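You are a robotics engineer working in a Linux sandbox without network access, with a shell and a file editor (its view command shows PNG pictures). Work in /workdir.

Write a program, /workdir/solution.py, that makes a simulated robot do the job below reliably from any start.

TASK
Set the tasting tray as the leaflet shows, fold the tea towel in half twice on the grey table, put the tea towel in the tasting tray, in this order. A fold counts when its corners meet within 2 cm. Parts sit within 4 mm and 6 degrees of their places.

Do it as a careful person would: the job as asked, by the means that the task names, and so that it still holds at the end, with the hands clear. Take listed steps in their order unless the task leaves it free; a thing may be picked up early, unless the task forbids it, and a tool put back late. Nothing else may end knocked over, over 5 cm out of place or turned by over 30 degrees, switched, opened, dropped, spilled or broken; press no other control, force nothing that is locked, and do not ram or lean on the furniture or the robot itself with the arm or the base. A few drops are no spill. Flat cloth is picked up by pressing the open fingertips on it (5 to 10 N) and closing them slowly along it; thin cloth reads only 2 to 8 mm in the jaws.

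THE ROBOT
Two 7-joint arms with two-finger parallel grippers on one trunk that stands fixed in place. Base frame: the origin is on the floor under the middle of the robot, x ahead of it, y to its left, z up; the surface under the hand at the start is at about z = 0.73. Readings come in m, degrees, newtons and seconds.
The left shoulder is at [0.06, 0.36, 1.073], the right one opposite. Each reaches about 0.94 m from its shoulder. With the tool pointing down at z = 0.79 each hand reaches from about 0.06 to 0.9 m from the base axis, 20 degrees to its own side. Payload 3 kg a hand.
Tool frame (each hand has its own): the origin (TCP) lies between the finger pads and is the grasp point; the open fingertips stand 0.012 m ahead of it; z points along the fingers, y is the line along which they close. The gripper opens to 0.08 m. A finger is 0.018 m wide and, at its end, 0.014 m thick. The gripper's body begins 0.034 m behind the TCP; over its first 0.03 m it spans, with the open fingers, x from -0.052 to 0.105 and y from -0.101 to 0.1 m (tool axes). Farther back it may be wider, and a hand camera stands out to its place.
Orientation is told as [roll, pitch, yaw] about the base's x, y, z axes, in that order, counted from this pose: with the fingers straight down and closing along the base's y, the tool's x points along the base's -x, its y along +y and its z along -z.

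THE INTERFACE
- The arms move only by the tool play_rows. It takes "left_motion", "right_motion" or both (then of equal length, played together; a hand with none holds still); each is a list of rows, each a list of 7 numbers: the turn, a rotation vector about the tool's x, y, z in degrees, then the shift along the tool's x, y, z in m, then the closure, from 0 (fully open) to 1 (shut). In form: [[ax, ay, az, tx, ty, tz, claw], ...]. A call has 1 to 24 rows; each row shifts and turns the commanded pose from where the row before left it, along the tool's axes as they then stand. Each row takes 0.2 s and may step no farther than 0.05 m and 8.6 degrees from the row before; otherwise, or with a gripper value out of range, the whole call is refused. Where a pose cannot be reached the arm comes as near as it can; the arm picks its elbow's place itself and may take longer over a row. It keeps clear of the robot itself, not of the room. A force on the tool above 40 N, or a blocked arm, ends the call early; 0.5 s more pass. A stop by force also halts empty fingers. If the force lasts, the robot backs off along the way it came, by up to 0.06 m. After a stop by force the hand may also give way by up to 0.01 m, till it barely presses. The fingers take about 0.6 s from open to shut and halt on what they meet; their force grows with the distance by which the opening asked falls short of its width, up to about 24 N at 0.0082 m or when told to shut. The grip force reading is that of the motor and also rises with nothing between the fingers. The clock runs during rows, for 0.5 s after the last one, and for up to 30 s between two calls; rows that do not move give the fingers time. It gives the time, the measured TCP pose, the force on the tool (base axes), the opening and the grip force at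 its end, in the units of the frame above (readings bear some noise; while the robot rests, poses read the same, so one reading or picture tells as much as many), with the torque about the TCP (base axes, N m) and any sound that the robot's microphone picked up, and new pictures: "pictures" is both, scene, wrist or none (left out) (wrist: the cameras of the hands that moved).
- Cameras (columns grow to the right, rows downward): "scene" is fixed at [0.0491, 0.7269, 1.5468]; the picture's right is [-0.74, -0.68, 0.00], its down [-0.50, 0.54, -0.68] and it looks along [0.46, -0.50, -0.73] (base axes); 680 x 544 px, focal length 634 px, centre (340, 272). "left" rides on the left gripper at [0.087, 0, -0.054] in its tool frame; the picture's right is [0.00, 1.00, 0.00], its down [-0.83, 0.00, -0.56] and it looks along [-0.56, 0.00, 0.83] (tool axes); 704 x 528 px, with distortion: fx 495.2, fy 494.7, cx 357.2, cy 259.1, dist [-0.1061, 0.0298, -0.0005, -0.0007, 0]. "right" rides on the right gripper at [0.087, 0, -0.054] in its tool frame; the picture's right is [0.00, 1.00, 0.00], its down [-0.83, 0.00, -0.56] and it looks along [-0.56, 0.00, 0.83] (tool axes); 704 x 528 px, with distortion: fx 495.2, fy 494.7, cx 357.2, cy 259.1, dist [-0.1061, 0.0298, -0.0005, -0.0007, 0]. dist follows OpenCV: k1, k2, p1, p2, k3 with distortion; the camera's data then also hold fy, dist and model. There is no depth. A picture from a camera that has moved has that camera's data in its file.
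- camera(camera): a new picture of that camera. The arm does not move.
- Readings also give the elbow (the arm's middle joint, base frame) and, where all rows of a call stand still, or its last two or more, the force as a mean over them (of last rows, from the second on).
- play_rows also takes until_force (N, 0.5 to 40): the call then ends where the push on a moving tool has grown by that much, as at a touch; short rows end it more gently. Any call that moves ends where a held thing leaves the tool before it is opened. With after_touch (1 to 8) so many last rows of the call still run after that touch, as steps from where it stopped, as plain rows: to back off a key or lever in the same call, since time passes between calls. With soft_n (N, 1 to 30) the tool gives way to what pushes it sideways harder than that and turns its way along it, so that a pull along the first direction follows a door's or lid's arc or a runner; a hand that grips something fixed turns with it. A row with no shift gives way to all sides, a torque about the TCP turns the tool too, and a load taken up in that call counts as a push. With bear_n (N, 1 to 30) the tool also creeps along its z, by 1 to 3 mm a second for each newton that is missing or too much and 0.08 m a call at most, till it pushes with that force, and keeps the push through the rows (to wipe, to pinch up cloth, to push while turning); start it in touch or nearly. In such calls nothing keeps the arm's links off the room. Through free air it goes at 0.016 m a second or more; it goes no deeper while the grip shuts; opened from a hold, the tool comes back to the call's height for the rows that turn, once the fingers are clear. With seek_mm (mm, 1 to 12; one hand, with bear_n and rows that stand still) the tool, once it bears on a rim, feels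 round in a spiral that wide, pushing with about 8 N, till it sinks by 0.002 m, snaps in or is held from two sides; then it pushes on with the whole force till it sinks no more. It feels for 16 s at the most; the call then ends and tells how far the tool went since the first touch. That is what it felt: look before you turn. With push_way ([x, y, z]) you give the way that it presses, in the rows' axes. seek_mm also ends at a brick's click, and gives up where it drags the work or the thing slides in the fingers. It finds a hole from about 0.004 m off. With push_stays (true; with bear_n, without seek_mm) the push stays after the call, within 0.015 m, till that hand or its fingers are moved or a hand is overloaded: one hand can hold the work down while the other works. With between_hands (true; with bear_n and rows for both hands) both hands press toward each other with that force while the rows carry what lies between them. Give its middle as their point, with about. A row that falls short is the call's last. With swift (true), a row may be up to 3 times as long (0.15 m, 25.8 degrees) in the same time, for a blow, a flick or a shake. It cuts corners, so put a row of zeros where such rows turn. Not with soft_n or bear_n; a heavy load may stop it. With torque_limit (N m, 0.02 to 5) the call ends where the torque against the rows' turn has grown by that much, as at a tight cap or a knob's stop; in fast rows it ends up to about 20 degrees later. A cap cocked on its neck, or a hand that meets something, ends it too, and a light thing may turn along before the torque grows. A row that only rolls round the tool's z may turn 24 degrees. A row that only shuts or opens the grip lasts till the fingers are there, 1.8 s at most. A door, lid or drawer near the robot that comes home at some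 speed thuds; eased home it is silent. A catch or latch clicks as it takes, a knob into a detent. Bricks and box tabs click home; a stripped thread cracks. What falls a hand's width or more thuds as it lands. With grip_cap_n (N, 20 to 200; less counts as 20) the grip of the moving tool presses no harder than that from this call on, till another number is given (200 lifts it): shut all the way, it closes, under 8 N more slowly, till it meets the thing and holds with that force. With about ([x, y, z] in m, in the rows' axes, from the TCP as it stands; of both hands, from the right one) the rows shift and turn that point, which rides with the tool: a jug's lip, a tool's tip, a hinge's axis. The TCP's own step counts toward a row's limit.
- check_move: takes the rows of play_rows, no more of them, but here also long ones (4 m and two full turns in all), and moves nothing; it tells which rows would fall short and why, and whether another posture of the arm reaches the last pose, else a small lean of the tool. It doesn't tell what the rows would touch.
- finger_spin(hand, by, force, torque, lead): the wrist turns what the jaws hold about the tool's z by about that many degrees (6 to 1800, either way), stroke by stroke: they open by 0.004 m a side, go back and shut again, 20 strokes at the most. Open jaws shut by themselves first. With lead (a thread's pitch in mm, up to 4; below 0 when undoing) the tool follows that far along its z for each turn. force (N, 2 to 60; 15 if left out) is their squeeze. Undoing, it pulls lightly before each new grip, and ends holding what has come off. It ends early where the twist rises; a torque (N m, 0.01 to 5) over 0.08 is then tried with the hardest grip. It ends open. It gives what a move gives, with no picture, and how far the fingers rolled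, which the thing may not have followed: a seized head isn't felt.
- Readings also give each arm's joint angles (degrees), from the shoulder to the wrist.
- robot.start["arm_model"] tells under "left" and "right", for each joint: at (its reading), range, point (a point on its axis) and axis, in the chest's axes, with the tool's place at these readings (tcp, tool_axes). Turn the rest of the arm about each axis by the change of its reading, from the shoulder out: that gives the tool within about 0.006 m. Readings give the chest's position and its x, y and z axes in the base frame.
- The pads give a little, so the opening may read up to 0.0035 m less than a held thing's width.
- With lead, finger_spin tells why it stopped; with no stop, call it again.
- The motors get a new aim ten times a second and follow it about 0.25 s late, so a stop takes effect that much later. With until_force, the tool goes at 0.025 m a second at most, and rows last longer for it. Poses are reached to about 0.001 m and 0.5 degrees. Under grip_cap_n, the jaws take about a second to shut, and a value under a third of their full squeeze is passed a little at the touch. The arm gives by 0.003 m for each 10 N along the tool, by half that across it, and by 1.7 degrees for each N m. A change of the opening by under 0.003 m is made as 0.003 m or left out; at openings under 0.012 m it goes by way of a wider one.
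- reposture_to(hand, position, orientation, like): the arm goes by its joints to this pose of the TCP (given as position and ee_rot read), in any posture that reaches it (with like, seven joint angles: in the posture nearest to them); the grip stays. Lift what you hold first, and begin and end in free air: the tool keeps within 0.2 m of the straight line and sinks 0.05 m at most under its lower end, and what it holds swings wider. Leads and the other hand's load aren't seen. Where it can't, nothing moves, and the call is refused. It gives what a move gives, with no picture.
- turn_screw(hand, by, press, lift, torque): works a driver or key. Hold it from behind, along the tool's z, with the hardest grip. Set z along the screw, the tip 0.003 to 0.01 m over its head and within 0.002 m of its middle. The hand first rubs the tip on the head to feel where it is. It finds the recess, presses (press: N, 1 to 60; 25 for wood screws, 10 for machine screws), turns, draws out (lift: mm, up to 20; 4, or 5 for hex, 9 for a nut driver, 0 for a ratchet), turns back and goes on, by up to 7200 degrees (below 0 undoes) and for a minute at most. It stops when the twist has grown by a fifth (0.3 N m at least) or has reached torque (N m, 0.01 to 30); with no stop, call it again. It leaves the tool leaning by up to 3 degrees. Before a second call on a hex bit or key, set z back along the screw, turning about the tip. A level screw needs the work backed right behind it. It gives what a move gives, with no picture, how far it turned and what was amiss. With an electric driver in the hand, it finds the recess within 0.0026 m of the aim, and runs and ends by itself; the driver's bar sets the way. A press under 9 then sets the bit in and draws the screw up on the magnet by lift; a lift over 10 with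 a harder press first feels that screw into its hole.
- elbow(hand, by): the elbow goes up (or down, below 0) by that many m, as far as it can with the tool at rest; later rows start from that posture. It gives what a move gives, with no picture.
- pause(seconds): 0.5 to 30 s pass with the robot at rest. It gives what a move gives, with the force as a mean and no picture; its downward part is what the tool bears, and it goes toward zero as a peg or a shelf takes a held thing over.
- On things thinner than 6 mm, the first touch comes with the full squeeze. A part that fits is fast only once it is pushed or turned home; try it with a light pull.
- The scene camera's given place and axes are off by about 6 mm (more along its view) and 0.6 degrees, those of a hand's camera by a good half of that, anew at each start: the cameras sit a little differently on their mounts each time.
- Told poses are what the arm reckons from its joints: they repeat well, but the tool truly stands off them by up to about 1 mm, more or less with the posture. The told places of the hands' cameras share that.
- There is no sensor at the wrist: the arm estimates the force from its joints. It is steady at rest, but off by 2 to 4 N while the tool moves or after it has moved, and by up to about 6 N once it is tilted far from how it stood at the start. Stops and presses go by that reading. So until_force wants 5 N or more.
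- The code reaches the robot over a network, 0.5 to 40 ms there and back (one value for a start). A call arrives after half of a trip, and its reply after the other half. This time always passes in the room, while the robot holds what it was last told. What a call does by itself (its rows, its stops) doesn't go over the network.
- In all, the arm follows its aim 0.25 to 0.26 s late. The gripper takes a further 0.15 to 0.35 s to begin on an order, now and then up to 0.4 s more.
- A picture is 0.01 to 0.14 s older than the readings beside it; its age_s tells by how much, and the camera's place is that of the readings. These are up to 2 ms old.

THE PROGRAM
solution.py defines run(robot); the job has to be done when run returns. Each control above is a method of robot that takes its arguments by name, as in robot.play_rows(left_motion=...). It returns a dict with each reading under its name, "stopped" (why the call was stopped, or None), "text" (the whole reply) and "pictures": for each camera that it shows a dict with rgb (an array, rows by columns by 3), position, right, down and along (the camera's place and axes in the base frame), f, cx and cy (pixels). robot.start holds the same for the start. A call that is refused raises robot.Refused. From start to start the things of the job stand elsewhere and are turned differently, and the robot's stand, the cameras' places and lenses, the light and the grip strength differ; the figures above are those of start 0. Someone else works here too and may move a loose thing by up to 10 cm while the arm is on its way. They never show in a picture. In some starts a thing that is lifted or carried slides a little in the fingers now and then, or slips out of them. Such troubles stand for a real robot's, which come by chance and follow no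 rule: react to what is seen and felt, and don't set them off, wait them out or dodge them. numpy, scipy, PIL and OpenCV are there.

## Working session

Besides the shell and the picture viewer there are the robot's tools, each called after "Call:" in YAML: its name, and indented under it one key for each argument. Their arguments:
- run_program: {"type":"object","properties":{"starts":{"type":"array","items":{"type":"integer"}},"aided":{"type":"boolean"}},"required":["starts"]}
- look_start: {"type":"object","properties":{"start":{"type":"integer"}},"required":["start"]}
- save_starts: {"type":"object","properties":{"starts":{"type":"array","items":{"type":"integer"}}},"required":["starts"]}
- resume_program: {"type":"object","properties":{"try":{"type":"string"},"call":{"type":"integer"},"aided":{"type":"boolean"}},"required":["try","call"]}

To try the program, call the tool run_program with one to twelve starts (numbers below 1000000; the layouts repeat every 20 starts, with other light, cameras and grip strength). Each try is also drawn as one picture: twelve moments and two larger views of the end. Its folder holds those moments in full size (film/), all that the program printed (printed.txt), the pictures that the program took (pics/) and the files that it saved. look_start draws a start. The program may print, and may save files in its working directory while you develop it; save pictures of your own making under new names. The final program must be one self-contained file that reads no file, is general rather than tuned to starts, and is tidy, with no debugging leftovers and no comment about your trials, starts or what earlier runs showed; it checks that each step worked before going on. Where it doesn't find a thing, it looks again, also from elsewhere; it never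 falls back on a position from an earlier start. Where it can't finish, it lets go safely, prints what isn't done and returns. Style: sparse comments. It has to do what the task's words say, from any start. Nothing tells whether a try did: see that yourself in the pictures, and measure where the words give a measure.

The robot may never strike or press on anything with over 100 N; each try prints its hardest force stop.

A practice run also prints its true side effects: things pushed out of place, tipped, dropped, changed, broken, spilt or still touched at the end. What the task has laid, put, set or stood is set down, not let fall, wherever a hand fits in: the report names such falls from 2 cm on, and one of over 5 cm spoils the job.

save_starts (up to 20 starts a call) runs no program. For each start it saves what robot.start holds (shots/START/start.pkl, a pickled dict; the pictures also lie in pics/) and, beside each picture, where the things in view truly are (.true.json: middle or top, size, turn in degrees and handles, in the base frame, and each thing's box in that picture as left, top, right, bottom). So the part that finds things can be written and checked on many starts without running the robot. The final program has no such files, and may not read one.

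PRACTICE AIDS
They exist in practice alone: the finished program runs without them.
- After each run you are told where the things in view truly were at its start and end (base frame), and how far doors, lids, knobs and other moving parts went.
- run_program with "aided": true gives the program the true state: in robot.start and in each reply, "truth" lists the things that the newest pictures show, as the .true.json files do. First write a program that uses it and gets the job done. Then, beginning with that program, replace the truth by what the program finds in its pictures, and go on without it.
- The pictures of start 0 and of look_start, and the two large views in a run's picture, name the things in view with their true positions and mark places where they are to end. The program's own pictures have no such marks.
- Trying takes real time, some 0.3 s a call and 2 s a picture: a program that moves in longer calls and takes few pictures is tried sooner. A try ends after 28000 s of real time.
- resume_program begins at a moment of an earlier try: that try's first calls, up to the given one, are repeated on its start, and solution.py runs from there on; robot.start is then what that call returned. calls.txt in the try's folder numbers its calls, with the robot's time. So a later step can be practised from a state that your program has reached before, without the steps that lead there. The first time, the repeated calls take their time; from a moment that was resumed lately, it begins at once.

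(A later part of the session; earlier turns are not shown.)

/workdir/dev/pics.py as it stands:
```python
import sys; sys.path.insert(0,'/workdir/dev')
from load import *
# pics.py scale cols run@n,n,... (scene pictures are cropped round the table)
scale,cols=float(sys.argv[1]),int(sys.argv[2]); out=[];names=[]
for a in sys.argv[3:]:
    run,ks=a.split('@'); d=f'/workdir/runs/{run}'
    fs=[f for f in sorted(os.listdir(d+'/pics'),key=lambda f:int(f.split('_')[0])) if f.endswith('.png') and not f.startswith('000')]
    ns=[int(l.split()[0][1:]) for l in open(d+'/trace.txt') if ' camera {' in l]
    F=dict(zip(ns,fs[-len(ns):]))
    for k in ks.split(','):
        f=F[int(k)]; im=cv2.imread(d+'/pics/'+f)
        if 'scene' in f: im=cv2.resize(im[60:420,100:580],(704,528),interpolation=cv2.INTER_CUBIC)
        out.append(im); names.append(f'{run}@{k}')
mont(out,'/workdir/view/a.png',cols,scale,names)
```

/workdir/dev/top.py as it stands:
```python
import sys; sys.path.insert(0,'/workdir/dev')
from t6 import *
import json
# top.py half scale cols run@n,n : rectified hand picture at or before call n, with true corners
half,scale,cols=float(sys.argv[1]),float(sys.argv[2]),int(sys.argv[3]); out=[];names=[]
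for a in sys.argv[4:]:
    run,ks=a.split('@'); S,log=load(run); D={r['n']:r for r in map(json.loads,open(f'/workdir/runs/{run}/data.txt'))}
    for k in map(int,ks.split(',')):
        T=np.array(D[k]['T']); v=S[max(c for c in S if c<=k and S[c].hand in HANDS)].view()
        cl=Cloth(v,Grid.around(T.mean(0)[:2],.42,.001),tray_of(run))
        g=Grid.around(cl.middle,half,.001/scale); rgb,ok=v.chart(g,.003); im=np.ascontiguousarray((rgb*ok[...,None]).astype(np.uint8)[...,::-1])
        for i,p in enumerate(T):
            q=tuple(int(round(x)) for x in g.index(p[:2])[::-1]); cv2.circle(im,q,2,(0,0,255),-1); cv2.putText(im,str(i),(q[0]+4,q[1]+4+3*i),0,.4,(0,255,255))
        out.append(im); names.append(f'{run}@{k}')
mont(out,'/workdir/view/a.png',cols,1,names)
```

Call:
run_program:
  starts: [23,24,27,49,33,35]
  aided: true

```text
start 23: the program ran to its end; ended at 832 s after 502 calls; force stops 1, the hardest at 40 N; side effects: none; picture: runs/141_start23/film.png
truly, at the start (base frame, m): tasting cup middle [0.478, -0.13, 0.763], turned -100.0 degrees; infuser basket middle [0.586, -0.091, 0.757], turned 41.0 degrees; cup lid middle [0.709, 0.056, 0.743], turned 77.0 degrees; sand timer middle [0.71, -0.126, 0.772], turned -134.0 degrees; leaf caddy middle [0.485, -0.044, 0.753], turned -141.0 degrees; caddy lid middle [0.51, 0.059, 0.742], turned -75.0 degrees; tea towel middle [0.586, 0.28, 0.752], its own corners [[0.465, 0.27, 0.732], [0.576, 0.24, 0.731], [0.716, 0.367, 0.732], [0.685, 0.277, 0.766]], 19% lying open; grey table top [0.68, 0.015, 0.73], turned -90.0 degrees; tasting tray top [0.643, -0.315, 0.736], turned -90.0 degrees; tasting tray middle [0.595, -0.315, 0.744], turned -90.0 degrees; tasting tray leaflet middle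 [0.868, 0.017, 0.863], turned -90.0 degrees
truly, at the end (base frame, m): tasting cup middle [0.458, -0.249, 0.769], turned -120.0 degrees; infuser basket middle [0.459, -0.25, 0.787], turned 41.0 degrees; cup lid middle [0.459, -0.251, 0.821], turned 77.0 degrees; sand timer middle [0.458, -0.323, 0.778], turned -54.0 degrees; leaf caddy middle [0.458, -0.387, 0.759], turned 169.0 degrees; caddy lid middle [0.458, -0.386, 0.787], turned -6.0 degrees; tea towel middle [0.446, 0.203, 0.734], its own corners [[0.387, 0.428, 0.75], [0.594, 0.307, 0.732], [0.416, -0.064, 0.731], [0.571, 0.118, 0.757]], 56% lying open; grey table top [0.68, 0.015, 0.73], turned -90.0 degrees; tasting tray top [0.643, -0.315, 0.736], turned -90.0 degrees; tasting tray middle [0.595, -0.315, 0.744], turned -90.0 degrees

start 24: the program ran to its end; ended at 801 s after 499 calls; force stops 0; side effects: none; picture: runs/141_start24/film.png
truly, at the start (base frame, m): tasting cup middle [0.666, -0.098, 0.763], turned 64.0 degrees; infuser basket middle [0.427, 0.02, 0.757], turned 97.0 degrees; cup lid middle [0.582, 0.075, 0.743], turned -134.0 degrees; sand timer middle [0.49, -0.112, 0.772], turned -178.0 degrees; leaf caddy middle [0.394, -0.096, 0.753], turned 142.0 degrees; caddy lid middle [0.576, -0.079, 0.742], turned 173.0 degrees; tea towel middle [0.524, 0.223, 0.752], its own corners [[0.394, 0.225, 0.731], [0.494, 0.184, 0.731], [0.655, 0.294, 0.733], [0.565, 0.233, 0.769]], 20% lying open; grey table top [0.63, 0.015, 0.73], turned -90.0 degrees; tasting tray top [0.593, -0.315, 0.736], turned -90.0 degrees; tasting tray middle [0.545, -0.315, 0.744], turned -90.0 degrees; tasting tray leaflet middle [0.828, 0.027, 0.863], turned -89.0 degrees
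truly, at the end (base frame, m): tasting cup middle [0.408, -0.248, 0.769], turned 63.0 degrees; infuser basket middle [0.409, -0.249, 0.787], turned 97.0 degrees; cup lid middle [0.41, -0.249, 0.821], turned -134.0 degrees; sand timer middle [0.408, -0.323, 0.778], turned 102.0 degrees; leaf caddy middle [0.408, -0.387, 0.759], turned 91.0 degrees; caddy lid middle [0.408, -0.388, 0.787], turned -116.0 degrees; tea towel middle [0.586, -0.312, 0.745], its own corners [[0.476, -0.238, 0.737], [0.482, -0.255, 0.739], [0.483, -0.249, 0.742], [0.485, -0.249, 0.744]], 23% lying open; grey table top [0.63, 0.015, 0.73], turned -90.0 degrees; tasting tray top [0.593, -0.315, 0.736], turned -90.0 degrees; tasting tray middle [0.545, -0.315, 0.744], turned -90.0 degrees; tasting tray leaflet middle [0.828, 0.027, 0.863], turned -89.0 degrees

start 27: the program ran to its end; ended at 777 s after 486 calls; force stops 6, the hardest at 43 N; side effects: none; picture: runs/141_start27/film.png
truly, at the start (base frame, m): tasting cup middle [0.652, 0.071, 0.763], turned -155.0 degrees; infuser basket middle [0.528, -0.158, 0.757], turned -99.0 degrees; cup lid middle [0.454, -0.009, 0.743], turned 141.0 degrees; sand timer middle [0.658, -0.029, 0.772], turned -18.0 degrees; leaf caddy middle [0.556, -0.088, 0.753], turned 94.0 degrees; caddy lid middle [0.665, -0.146, 0.742], turned -150.0 degrees; tea towel middle [0.546, 0.192, 0.752], its own corners [[0.418, 0.19, 0.731], [0.496, 0.143, 0.731], [0.676, 0.262, 0.731], [0.61, 0.242, 0.731]], 18% lying open; grey table top [0.63, 0.015, 0.73], turned -90.0 degrees; tasting tray top [0.593, -0.315, 0.736], turned -90.0 degrees; tasting tray middle [0.545, -0.315, 0.744], turned -90.0 degrees; tasting tray leaflet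 middle [0.824, 0.077, 0.863], turned -90.0 degrees
truly, at the end (base frame, m): tasting cup middle [0.409, -0.249, 0.769], turned -115.0 degrees; infuser basket middle [0.409, -0.249, 0.787], turned -38.0 degrees; cup lid middle [0.41, -0.25, 0.821], turned 142.0 degrees; tea towel middle [0.496, 0.143, 0.733], its own corners [[0.345, -0.072, 0.742], [0.633, -0.082, 0.733], [0.573, 0.355, 0.731], [0.375, 0.372, 0.731]], 87% lying open; grey table top [0.63, 0.015, 0.73], turned -90.0 degrees; tasting tray leaflet middle [0.824, 0.077, 0.863], turned -90.0 degrees; tasting tray middle [0.545, -0.315, 0.744], turned -90.0 degrees

start 49: the program ran to its end; ended at 873 s after 648 calls; force stops 5, the hardest at 40 N; side effects: none; picture: runs/141_start49/film.png
truly, at the start (base frame, m): tasting cup middle [0.57, -0.104, 0.763], turned 75.0 degrees; infuser basket middle [0.368, -0.138, 0.757], turned -12.0 degrees; cup lid middle [0.446, 0.068, 0.743], turned 147.0 degrees; sand timer middle [0.343, -0.037, 0.772], turned -84.0 degrees; leaf caddy middle [0.499, -0.022, 0.753], turned -93.0 degrees; caddy lid middle [0.552, 0.067, 0.742], turned -178.0 degrees; tea towel middle [0.487, 0.257, 0.752], its own corners [[0.349, 0.224, 0.731], [0.447, 0.19, 0.731], [0.59, 0.345, 0.731], [0.565, 0.367, 0.731]], 20% lying open; grey table top [0.58, 0.015, 0.73], turned -90.0 degrees; tasting tray top [0.543, -0.315, 0.736], turned -90.0 degrees; tasting tray middle [0.495, -0.315, 0.744], turned -90.0 degrees; tasting tray leaflet middle [0.774, 0.026, 0.863], turned -91.0 degrees
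truly, at the end (base frame, m): tasting cup middle [0.358, -0.248, 0.769], turned 75.0 degrees; leaf caddy middle [0.357, -0.385, 0.759], turned -155.0 degrees; tea towel middle [0.446, 0.141, 0.733], its own corners [[0.521, -0.071, 0.736], [0.315, -0.079, 0.738], [0.296, 0.356, 0.739], [0.59, 0.36, 0.731]], 89% lying open; grey table top [0.58, 0.015, 0.73], turned -90.0 degrees; tasting tray top [0.543, -0.315, 0.736], turned -90.0 degrees; tasting tray middle [0.495, -0.315, 0.744], turned -90.0 degrees; tasting tray leaflet middle [0.774, 0.026, 0.863], turned -91.0 degrees; sample box leaflet middle [0.714, 0.015, 0.518], turned -90.0 degrees

start 33: the program ran to its end; ended at 778 s after 480 calls; force stops 3, the hardest at 41 N; side effects: none; picture: runs/141_start33/film.png
truly, at the start (base frame, m): tasting cup middle [0.458, -0.245, 0.763], turned -105.0 degrees; infuser basket middle [0.634, -0.314, 0.757], turned -176.0 degrees; cup lid middle [0.48, -0.127, 0.743], turned 46.0 degrees; sand timer middle [0.566, -0.193, 0.772], turned -79.0 degrees; leaf caddy middle [0.663, -0.226, 0.753], turned -167.0 degrees; caddy lid middle [0.694, -0.091, 0.742], turned 133.0 degrees; tea towel middle [0.547, 0.088, 0.75], its own corners [[0.422, 0.097, 0.731], [0.505, 0.045, 0.731], [0.7, 0.125, 0.731], [0.571, 0.022, 0.735]], 19% lying open; grey table top [0.68, -0.135, 0.73], turned -90.0 degrees; tasting tray top [0.643, -0.465, 0.736], turned -90.0 degrees; tasting tray middle [0.595, -0.465, 0.744], turned -90.0 degrees
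truly, at the end (base frame, m): tasting cup middle [0.458, -0.399, 0.769], turned -105.0 degrees; infuser basket middle [0.457, -0.399, 0.787], turned -176.0 degrees; cup lid middle [0.457, -0.399, 0.821], turned 46.0 degrees; sand timer middle [0.458, -0.473, 0.778], turned -159.0 degrees; leaf caddy middle [0.457, -0.537, 0.759], turned 142.0 degrees; caddy lid middle [0.457, -0.537, 0.787], turned -156.0 degrees; tea towel middle [0.676, 0.184, 0.742], its own corners [[0.629, 0.413, 0.719], [0.63, 0.149, 0.746], [0.721, -0.033, 0.738], [0.697, 0.022, 0.764]], 32% lying open; grey table top [0.68, -0.135, 0.73], turned -90.0 degrees; tasting tray top [0.643, -0.465, 0.736], turned -90.0 degrees; tasting tray leaflet middle [0.875, -0.135, 0.863], turned -90.0 degrees; tasting tray middle [0.595, -0.465, 0.744], turned -90.0 degrees

start 35: the program ran to its end; ended at 749 s after 697 calls; force stops 0; side effects: tea towel is still touched; picture: runs/141_start35/film.png
truly, at the start (base frame, m): tasting cup middle [0.544, -0.229, 0.763], turned 165.0 degrees; infuser basket middle [0.71, -0.243, 0.757], turned 91.0 degrees; cup lid middle [0.582, -0.136, 0.743], turned 103.0 degrees; sand timer middle [0.509, -0.152, 0.772], turned -153.0 degrees; leaf caddy middle [0.642, -0.265, 0.753], turned -81.0 degrees; caddy lid middle [0.679, -0.055, 0.742], turned 0.0 degrees; tea towel middle [0.654, 0.114, 0.751], its own corners [[0.528, 0.103, 0.731], [0.632, 0.069, 0.731], [0.788, 0.165, 0.767], [0.716, 0.074, 0.758]], 19% lying open; grey table top [0.73, -0.085, 0.73], turned -90.0 degrees; tasting tray top [0.693, -0.415, 0.736], turned -90.0 degrees; tasting tray middle [0.645, -0.415, 0.744], turned -90.0 degrees
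truly, at the end (base frame, m): tasting cup middle [0.508, -0.349, 0.769], turned 160.0 degrees; infuser basket middle [0.508, -0.349, 0.787], turned 91.0 degrees; cup lid middle [0.508, -0.35, 0.821], turned 53.0 degrees; sand timer middle [0.508, -0.422, 0.778], turned 127.0 degrees; leaf caddy middle [0.509, -0.488, 0.759], turned -61.0 degrees; caddy lid middle [0.509, -0.488, 0.787], turned 68.0 degrees; tea towel middle [0.778, 0.869, 0.853], its own corners [[0.725, 0.889, 1.014], [0.763, 0.809, 0.803], [0.814, 0.891, 0.617], [0.756, 0.809, 0.729]], 10% lying open; grey table top [0.73, -0.085, 0.73], turned -90.0 degrees; tasting tray top [0.693, -0.415, 0.736], turned -90.0 degrees; door middle [1.071, 0.9, 0.999], turned to 0.0 degrees (shut 0.0, open 100.0); door lever middle [1.071, 0.612, 1.021], turned to -0.0 degrees (shut 0.0, open 40.0)
truly, parts that move: door lever turns from 0 (shut) to 40 (open) degrees: -0 at the start, -0 to -0 on the way, -0 at the end; door turns from 0 (shut) to 100 (open) degrees: 0 at the start, 0 to 0 on the way, 0 at the end
```

```bash
cd /workdir; ./lg 141 "LOOK|TROUBLE|GAVE" | cut -c1-150 | awk '{k=$3 $4 $5 $6 $7; if (k==p && $3=="TROUBLE") c++; else c=0; p=k; if (c<1) print}' | head -130
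```

```text
== runs/141_start23
 212 #184 LOOK variants {'span': 0.475}
 217 #187 LOOK 0 0.0251 [280  74 269  59] [266 298] rag 38 T[[465,270,2],[576,240,1],[716,367,2],[685,277,36]] S269/269
 330 #240 LOOK 0 0.0703 [188 245 276 486] [411 409] rag 29 T[[404,-83,17],[631,66,3],[389,388,7],[573,214,6]] S471/471
 384 #270 LOOK 0 0.1127 [269 428 288 395] [479 513] rag 19 T[[400,-65,14],[685,-68,1],[656,359,1],[428,287,2]] S495/495
 410 #284 LOOK 0 0.1178 [273 431 291 404] [486 520] rag 19 T[[396,-68,9],[685,-69,1],[667,365,1],[432,308,2]] S511/511
 436 #298 LOOK 0 0.1213 [271 428 293 424] [503 519] rag 19 T[[394,-67,9],[685,-69,1],[669,365,1],[433,341,23]] S512/512
 463 #312 LOOK 0 0.1259 [284 442 291 425] [510 529] rag 13 T[[391,-65,10],[682,-63,1],[661,375,1],[411,342,17]] S516/516
 486 #326 LOOK 0 0.1260 [283 441 292 424] [510 528] rag 13 T[[391,-65,10],[682,-63,1],[661,375,1],[411,343,17]] S516/516
 513 #340 LOOK 0 0.1254 [280 440 293 437] [518 529] rag 9 T[[391,-66,9],[681,-61,1],[659,375,1],[402,355,24]] S516/516
 538 #354 LOOK 0 0.1276 [280 447 294 433] [527 524] rag 7 T[[389,-75,10],[682,-81,1],[658,362,1],[401,342,25]] S513/513
 580 #377 LOOK 1 0.0661 [147 447 150 442] [468 470] rag 5 T[[428,-11,11],[424,-13,1],[420,432,6],[431,410,28]] S445/445
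 598 #387 LOOK 1 0.0656 [146 445 148 440] [466 466] rag 7 T[[426,114,11],[421,112,1],[419,557,-4],[430,539,27]] S445/445
 608 #393 TROUBLE the towel was not carried through (None)
 617 #399 LOOK 1 0.0657 [147 445 149 441] [466 468] rag 8 T[[426,114,11],[421,112,1],[419,557,-4],[430,539,27]] S445/445
 638 #410 LOOK 2 0.0339 [153 226 146 224] [273 267] rag 7 T[[423,114,3],[421,112,1],[432,116,5],[459,145,6]] S51/50
 663 #421 LOOK 2 0.0340 [222 154 226 147] [266 274] rag 6 T[[519,-6,3],[517,-4,1],[522,-15,4],[550,-43,5]] S51/51
 693 #438 LOOK 2 0.0367 [ 47 293 133 341] [319 332] rag 50 T[[577,-46,11],[580,-39,2],[550,-240,7],[567,-225,7]] S203/203
 730 #453 LOOK 2 0.0207 [140 130 138 127] [178 200] rag 37 T[[518,146,1],[533,129,1],[499,154,8],[505,156,2]] S43/42
0
== runs/141_start24
 221 #201 LOOK variants {'span': 0.475}
 227 #204 LOOK 0 0.0260 [285 114 250  58] [266 293] rag 41 T[[394,225,1],[494,184,1],[655,294,3],[565,233,39]] S270/270
 335 #256 LOOK 0 0.0772 [ 95 435 246 464] [442 506] rag 18 T[[357,-71,1],[561,20,1],[428,438,1],[442,337,1]] S514/514
 391 #286 LOOK 0 0.1253 [291 442 293 443] [522 537] rag 24 T[[343,-89,1],[637,-82,1],[636,359,1],[354,353,14]] S535/535
 447 #316 LOOK 0 0.1236 [292 443 290 444] [525 536] rag 27 T[[346,-87,1],[636,-79,1],[637,359,1],[354,356,14]] S533/533
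 502 #346 LOOK 0 0.1244 [291 443 289 443] [524 535] rag 23 T[[346,-87,1],[636,-82,1],[637,359,1],[354,354,14]] S533/533
 609 #398 LOOK 0 0.1024 [277 446 191 437] [520 474] rag 19 T[[496,-99,2],[377,-28,3],[346,354,8],[611,328,1]] S477/477
 658 #428 LOOK 0 0.1299 [291 442 291 441] [530 528] rag 5 T[[636,-82,1],[344,-78,1],[344,364,1],[635,361,1]] S533/533
 702 #451 LOOK 1 0.0656 [144 447 147 447] [471 470] rag 8 T[[374,-17,1],[379,-12,3],[375,432,2],[373,431,1]] S449/449
 720 #461 LOOK 1 0.0645 [146 446 147 434] [460 468] rag 7 T[[374,109,1],[379,114,3],[375,556,-8],[372,554,-8]] S447/447
 742 #472 LOOK 2 0.0342 [153 225 157 219] [271 271] rag 5 T[[374,109,1],[379,114,3],[369,113,6],[366,115,6]] S13/13
 773 #484 LOOK 2 0.0342 [221 152 227 157] [271 273] rag 5 T[[471,-7,1],[476,-13,3],[475,-2,6],[477,1,6]] S14/14
 801 #499 LOOK 2 0.0297 [217 155 208 161] [259 271] rag 36 T[[476,-238,7],[482,-255,9],[483,-249,12],[485,-249,14]] S18/18
0
== runs/141_start27
 228 #202 LOOK variants {'span': 0.56}
 233 #205 LOOK 0 0.0233 [280  79 264  59] [261 298] rag 47 T[[418,190,1],[496,143,1],[676,262,1],[610,242,1]] S268/268
 338 #257 LOOK 0 0.0653 [212 213 265 517] [391 425] rag 55 T[[334,-83,15],[547,84,6],[356,417,30],[521,285,6]] S501/500
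 389 #288 LOOK 0 0.1152 [266 419 289 443] [509 516] rag 25 T[[349,-101,13],[630,-78,3],[605,348,8],[348,340,1]] S517/517
 418 #302 LOOK 0 0.1165 [273 419 289 440] [517 508] rag 27 T[[350,-102,13],[632,-74,2],[588,349,1],[330,338,1]] S511/511
 442 #316 LOOK 0 0.1208 [272 441 293 441] [519 529] rag 17 T[[346,-104,13],[633,-76,4],[569,357,1],[331,338,1]] S512/512
 471 #330 LOOK 0 0.1221 [270 440 291 440] [519 524] rag 15 T[[347,-104,13],[632,-70,3],[551,358,1],[317,336,1]] S514/514
 498 #344 LOOK 0 0.1233 [270 439 291 439] [521 520] rag 12 T[[348,-105,13],[631,-65,3],[536,359,1],[302,333,-1]] S516/516
 526 #358 LOOK 0 0.1235 [262 440 290 440] [517 521] rag 13 T[[349,-106,13],[631,-60,3],[525,359,1],[295,330,-5]] S515/515
 580 #388 LOOK 0 0.1156 [229 450 295 443] [523 510] rag 12 T[[345,-73,12],[633,-80,3],[574,356,2],[374,368,1]] S517/517
 612 #402 LOOK 0 0.1175 [241 450 293 441] [524 514] rag 11 T[[346,-71,12],[633,-75,3],[576,359,1],[367,371,1]] S519/519
 646 #417 LOOK 0 0.1189 [255 447 293 442] [527 516] rag 13 T[[345,-70,12],[632,-72,3],[576,359,1],[359,373,1]] S522/522
 675 #431 LOOK 0 0.1202 [267 445 293 442] [527 521] rag 15 T[[345,-70,12],[632,-69,3],[587,366,1],[353,373,1]] S523/523
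 702 #445 LOOK 0 0.1208 [268 445 293 442] [528 522] rag 15 T[[345,-71,12],[631,-66,3],[581,370,1],[348,373,1]] S522/522
 732 #459 LOOK 0 0.1211 [269 446 292 441] [528 522] rag 13 T[[346,-71,13],[631,-63,3],[576,373,1],[342,372,1]] S522/522
0
== runs/141_start33
 216 #183 LOOK variants {'span': 0.56}
 222 #186 LOOK 0 0.0248 [267 131 235 113] [209 335] rag 46 T[[422,97,1],[505,45,1],[700,125,1],[571,22,5]] S279/279
 339 #239 LOOK 0 0.0386 [ 13 536  12 535] [537 535] rag 92 T[[412,-203,20],[505,-50,4],[405,325,10],[439,73,14]] S528/528
 440 #291 LOOK 0 0.0715 [221 216 290 505] [421 401] rag 51 T[[403,295,39],[567,167,1],[394,-190,14],[631,-36,1]] S486/485
 493 #321 LOOK 0 0.1064 [205 435 297 439] [508 495] rag 25 T[[599,241,7],[458,269,1],[391,-167,10],[685,-184,2]] S507/507
 543 #351 LOOK 0 0.1059 [206 440 295 435] [516 488] rag 29 T[[611,249,8],[478,281,1],[396,-150,9],[687,-187,2]] S513/513
 592 #381 LOOK 0 0.1066 [208 443 296 435] [516 493] rag 30 T[[612,251,6],[475,283,1],[395,-149,9],[687,-183,2]] S512/512
 694 #433 LOOK 0 0.0636 [250 424  18 498] [495 436] rag 24 T[[365,284,14],[608,157,1],[401,-223,2],[458,-86,12]] S508/508
 710 #441 TROUBLE a hand fell short with the towel
 729 #452 LOOK 0 0.0280 [241 161 202  84] [219 278] rag 50 T[[368,-75,-66],[570,-17,1],[547,-136,1],[586,-71,1]] S228/218
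 774 #478 TROUBLE the towel is not in the fingers
0
== runs/141_start35
 224 #199 LOOK variants {'span': 0.475}
 229 #202 LOOK 0 0.0241 [306 123 227  60] [232 321] rag 61 T[[528,103,1],[632,69,1],[788,165,37],[716,74,28]] S270/267
 272 #225 TROUBLE the left hand did not arrive (None)
 280 #232 LOOK 0 0.0477 [376  27 447 191] [383 451] rag 42 T[[727,585,352],[733,496,140],[845,653,-34],[717,503,61]] S409/197
 291 #237 TROUBLE the right hand did not arrive (None)
 305 #245 TROUBLE the left hand did not arrive (None)
1
== runs/141_start49
 351 #365 LOOK variants {'span': 0.56}
 355 #368 LOOK 0 0.0260 [112 270  47 261] [278 273] rag 28 T[[349,224,1],[447,190,1],[590,345,1],[565,367,1]] S270/270
 459 #419 LOOK 0 0.0661 [243 218 238 531] [415 417] rag 51 T[[364,-65,1],[531,93,1],[372,457,32],[553,298,3]] S523/522
 514 #449 LOOK 0 0.1184 [292 397 233 443] [482 505] rag 47 T[[561,-75,1],[350,-77,8],[297,363,9],[589,362,1]] S511/511
 563 #479 LOOK 0 0.1142 [294 407 236 444] [486 513] rag 34 T[[554,-72,1],[342,-79,8],[296,362,9],[589,364,1]] S507/507
 589 #493 LOOK 0 0.1180 [293 436 258 434] [507 522] rag 15 T[[563,-73,1],[330,-82,8],[297,350,9],[590,363,1]] S515/515
 612 #506 LOOK 0 0.1186 [291 441 269 434] [518 521] rag 21 T[[570,-73,3],[334,-83,9],[297,350,9],[590,363,1]] S514/514
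 637 #520 LOOK 0 0.1183 [292 442 266 436] [520 520] rag 21 T[[572,-73,2],[339,-85,7],[297,350,9],[590,363,1]] S514/514
 660 #534 LOOK 0 0.1195 [293 444 266 436] [520 522] rag 18 T[[568,-76,2],[334,-85,8],[297,351,9],[590,363,1]] S516/516
 684 #548 LOOK 0 0.1185 [292 441 265 438] [521 520] rag 22 T[[574,-74,1],[344,-87,7],[297,351,9],[590,363,1]] S513/513
 738 #578 LOOK 0 0.1151 [294 443 226 442] [502 522] rag 12 T[[528,-71,2],[334,-83,7],[296,356,9],[590,363,1]] S514/514
 765 #592 LOOK 0 0.1164 [294 448 232 437] [503 525] rag 11 T[[522,-71,4],[320,-82,8],[296,356,9],[590,362,1]] S520/520
 795 #606 LOOK 0 0.1164 [293 448 232 435] [502 523] rag 9 T[[522,-71,5],[319,-80,8],[296,356,9],[590,361,1]] S518/518
 823 #621 LOOK 0 0.1164 [294 449 233 436] [504 524] rag 10 T[[523,-71,8],[318,-80,8],[296,356,9],[590,361,1]] S518/518
 851 #636 LOOK 0 0.1166 [293 448 235 433] [501 524] rag 10 T[[522,-70,6],[315,-79,8],[296,356,9],[590,360,1]] S518/518
1
```

```bash
cd /workdir; python3 dev/top.py .28 .55 5 141_start23@240,270,354,377,410 141_start24@256,286,398,428,499 141_start27@257,288,358,388,459 141_start49@419,449,479,548,578 141_start33@239,291,321,381,433; grep -E "^#(21[5-9]|22[0-9]) " runs/141_start35/trace.txt | cut -c1-330
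```

```text
#215 258.6 play_rows L[6 [142.5 -15.  106.9] c1.00] p[0.7058 0.3191 0.7897] r[  0.2  -0.1 -90. ] f[-1.6  0.5  0.1] w0.0063 g14 {} 
#216 259.7 play_rows L[1 [0. 0. 0.] c0.44] p[0.7058 0.3199 0.79  ] r[  0.2  -0.1 -90. ] f[-0.5  0.4  0. ] w0.0451 g0 {} 
#217 261.0 play_rows L[4 [ -0.1   0.2 -70. ] c0.44] p[0.7062 0.3205 0.8596] r[  0.2   0.  -90. ] f[-0.4  0.3  0.5] w0.0451 g0 {} 
#218 264.1 play_rows L[12 [ -20.6 -185.2 -283. ] c0.00] p[0.6119 0.1394 1.156 ] r[ 0.1 20.4  0.3] f[-0.6  0.  -0.1] w0.0799 g0 {} 
#219 264.1 camera {'camera': 'left'} 
#220 266.7 play_rows L[4 [-29.6 151.5 -27.3] c0.00] p[0.6473 0.2917 1.1738] r[-0.3  9.9 -0.3] f[ 0.3 -1.5  0.1] w0.0799 g0 {} 
#221 266.7 camera {'camera': 'left'} 
#222 266.7 camera {'camera': 'scene'} 
#223 270.1 play_rows L[11 [-337.1   76.4  220.7] c0.38] p[0.9389 0.3851 1.0698] r[  1.5 -28.3  11.1] f[1.7 1.  0.8] w0.0500 g0 {}  left hand out of reach, approached as far as the arm can: row 7 (row 7: the arm is stretched; short by 0.006 m and 1.0 degrees)
#224 271.2 play_rows L[4 [-25.4 146.8  17.5] c0.38] p[0.9373 0.4421 1.0689] r[  1.4 -28.4  11. ] f[1.4 0.8 1.5] w0.0500 g0 {}  left hand out of reach, approached as far as the arm can: row 2 (row 2: the arm is stretched; short by 0.019 m and 0.0 degrees)
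#225 272.0 play_rows L[5 [-48.3 -47.7  79. ] c0.38] p[0.9391 0.4403 1.068 ] r[  1.6 -28.9  10.8] f[ 1.  -0.1  0.7] w0.0500 g0 {}  left hand out of reach, approached as far as the arm can: row 1 (row 1: the arm is stretched; short by 0.032 m and 4.0 degrees)
#226 273.2 play_rows L[4 [-43.8 118.7 -29.6] c0.38] p[0.9369 0.4501 1.0717] r[  1.6 -29.   10.8] f[ 2.3 -1.  -0.4] w0.0500 g0 {}  left hand out of reach, approached as far as the arm can: row 1 (row 1: the arm is stretched; short by 0.022 m and 0.0 degrees)
#227 274.5 play_rows R[4 [  -0.2 -119.8  -50.4] c0.00] p[ 0.4203 -0.5403  1.1494] r[ 0.3  0.  -0.1] f[-2.   0.8  0.2] w0.0799 g0 {} 
#228 275.8 play_rows R[4 [  0.4 120.1  49.8] c0.00] p[ 0.42   -0.4201  1.0998] r[ 0.1  0.1 -0.2] f[-1.8 -0.6 -1. ] w0.0799 g0 {} 
#229 278.1 play_rows L[5 [ 199.2  -46.7 -109.5] c0.00] p[0.7194 0.3751 1.1241] r[-0.1  5.   0.1] f[0.7 0.2 0.6] w0.0799 g0 {} 
```

View /workdir/view/a.png

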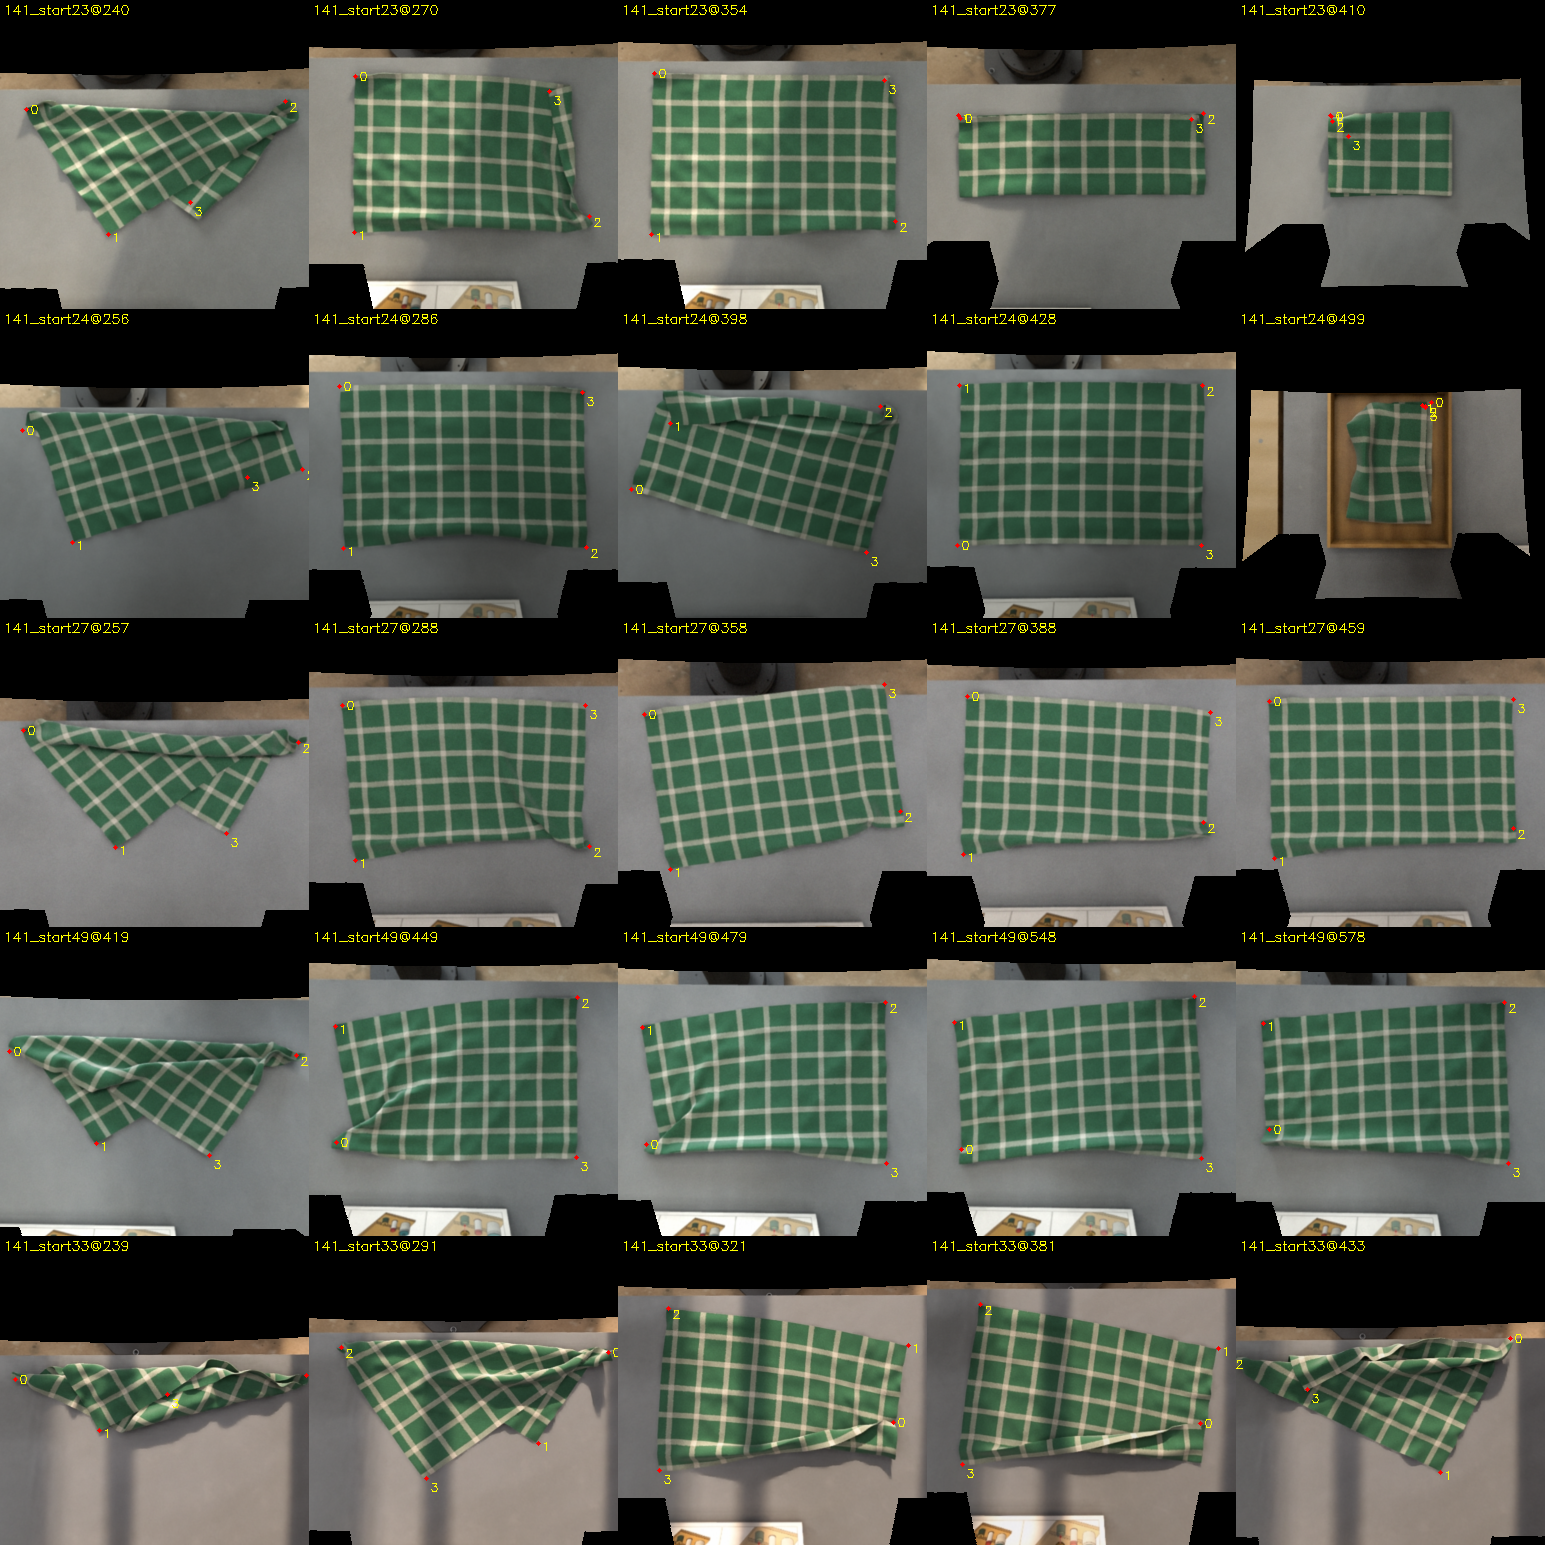

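```bash
cd /workdir; cp -r src bak/src_141; cat dev/x1.py dev/xv.py dev/mkstates.py; tail -18 dev/states.py | cut -c1-200; ./sh 141_start35 12 >/dev/null; python3 dev/pics.py .5 4 141_start35@219,221,222,232
```

```text
def run(robot):
    b = restore(robot, RUN)
    f = TowelFolder(b)
    V.update(VV)
    f.place = np.array(PLACE) if PLACE else f.flat_place
    f.folds = FOLDS; exec(BEFORE)
    for _ in range(STEPS):
        try:
            if f.step(): return
        except Trouble as t:
            note("TROUBLE", t); f.recover()
    c = f.look(); rec(f, "look", corners=c.corners(), rag=c.raggedness(c.corners()))
    exec(AFTER)
def run(robot):
    b = restore(robot, RUN)
    f = TowelFolder(b)
    V.update(dict(fold1=(.045,.007,.007,55), fold2=(.08,.007,.016,50), rag=.022))
    t = b.arms.robot.truth.get("tea towel")
    f.place = np.array([f.near + .16, f.centre_line(.27)])
    def see():
        c = f.look(); k = c.corners()
        note("LOOK", "area %.4f" % c.area, (sides(k) * 1e3).round(), (diagonals(k) * 1e3).round(), "rag %.0f" % (c.raggedness(k) * 1e3), spy(f, False))
        rec(f, "look", False, corners=k)
        return k
    try:
        exec(DO, globals(), locals())
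    except Trouble as t:
        note("TROUBLE", t)
import pickle,glob,sys,re
out={}
for f in sorted(glob.glob('/workdir/runs/*_start*/state.pkl')):
    row,yaw,near,leaf,mount,n=pickle.load(open(f,'rb'))
    if near is None or leaf is None: continue
    run=f.split('/')[3]
    out[run]=(row.tolist(),float(yaw),tuple(map(float,near)),tuple(map(float,leaf)),{h:m.tolist() for h,m in mount.items()})

open('/workdir/dev/states.py','w').write('STATES = '+repr(out)+'''
def restore(robot, run):
    robot = Traced(robot)
    if not all(h in (robot.start.get("pictures") or {}) for h in HANDS):
        robot.start = dict(robot.start, pictures={h: robot.camera(camera=h)["pictures"][h] for h in HANDS})
    bench = Bench(robot)
    _pickle.dump(bench.arms.lens, open("lens.pkl", "wb"))
    row, yaw, bench.near_edge, bench.leaflet, mount = STATES[run]
    bench.tray, bench.seated = Tray(np.array(row), yaw), list(LEAFLET_ORDER)
    for h in HANDS:
        bench.arms.mount[h][:] = mount[h]

    return bench
def towel(bench, shot=True):
    if shot: bench.arms.robot.camera(camera="scene")
    t = bench.arms.robot.truth["tea towel"]
    c = np.array(t["own_corners"])
    note("  TOWEL", c.round(3).tolist(), t["lies_open"], {k: v for k, v in t.items() if k not in ("name", "own_corners", "lies_open", "corners", "box", "centre")})
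    return c
''')
def restore(robot, run):
    robot = Traced(robot)
    if not all(h in (robot.start.get("pictures") or {}) for h in HANDS):
        robot.start = dict(robot.start, pictures={h: robot.camera(camera=h)["pictures"][h] for h in HANDS})
    bench = Bench(robot)
    _pickle.dump(bench.arms.lens, open("lens.pkl", "wb"))
    row, yaw, bench.near_edge, bench.leaflet, mount = STATES[run]
    bench.tray, bench.seated = Tray(np.array(row), yaw), list(LEAFLET_ORDER)
    for h in HANDS:
        bench.arms.mount[h][:] = mount[h]

    return bench
def towel(bench, shot=True):
    if shot: bench.arms.robot.camera(camera="scene")
    t = bench.arms.robot.truth["tea towel"]
    c = np.array(t["own_corners"])
    note("  TOWEL", c.round(3).tolist(), t["lies_open"], {k: v for k, v in t.items() if k not in ("name", "own_corners", "lies_open", "corners", "box", "centre")})
    return c
```

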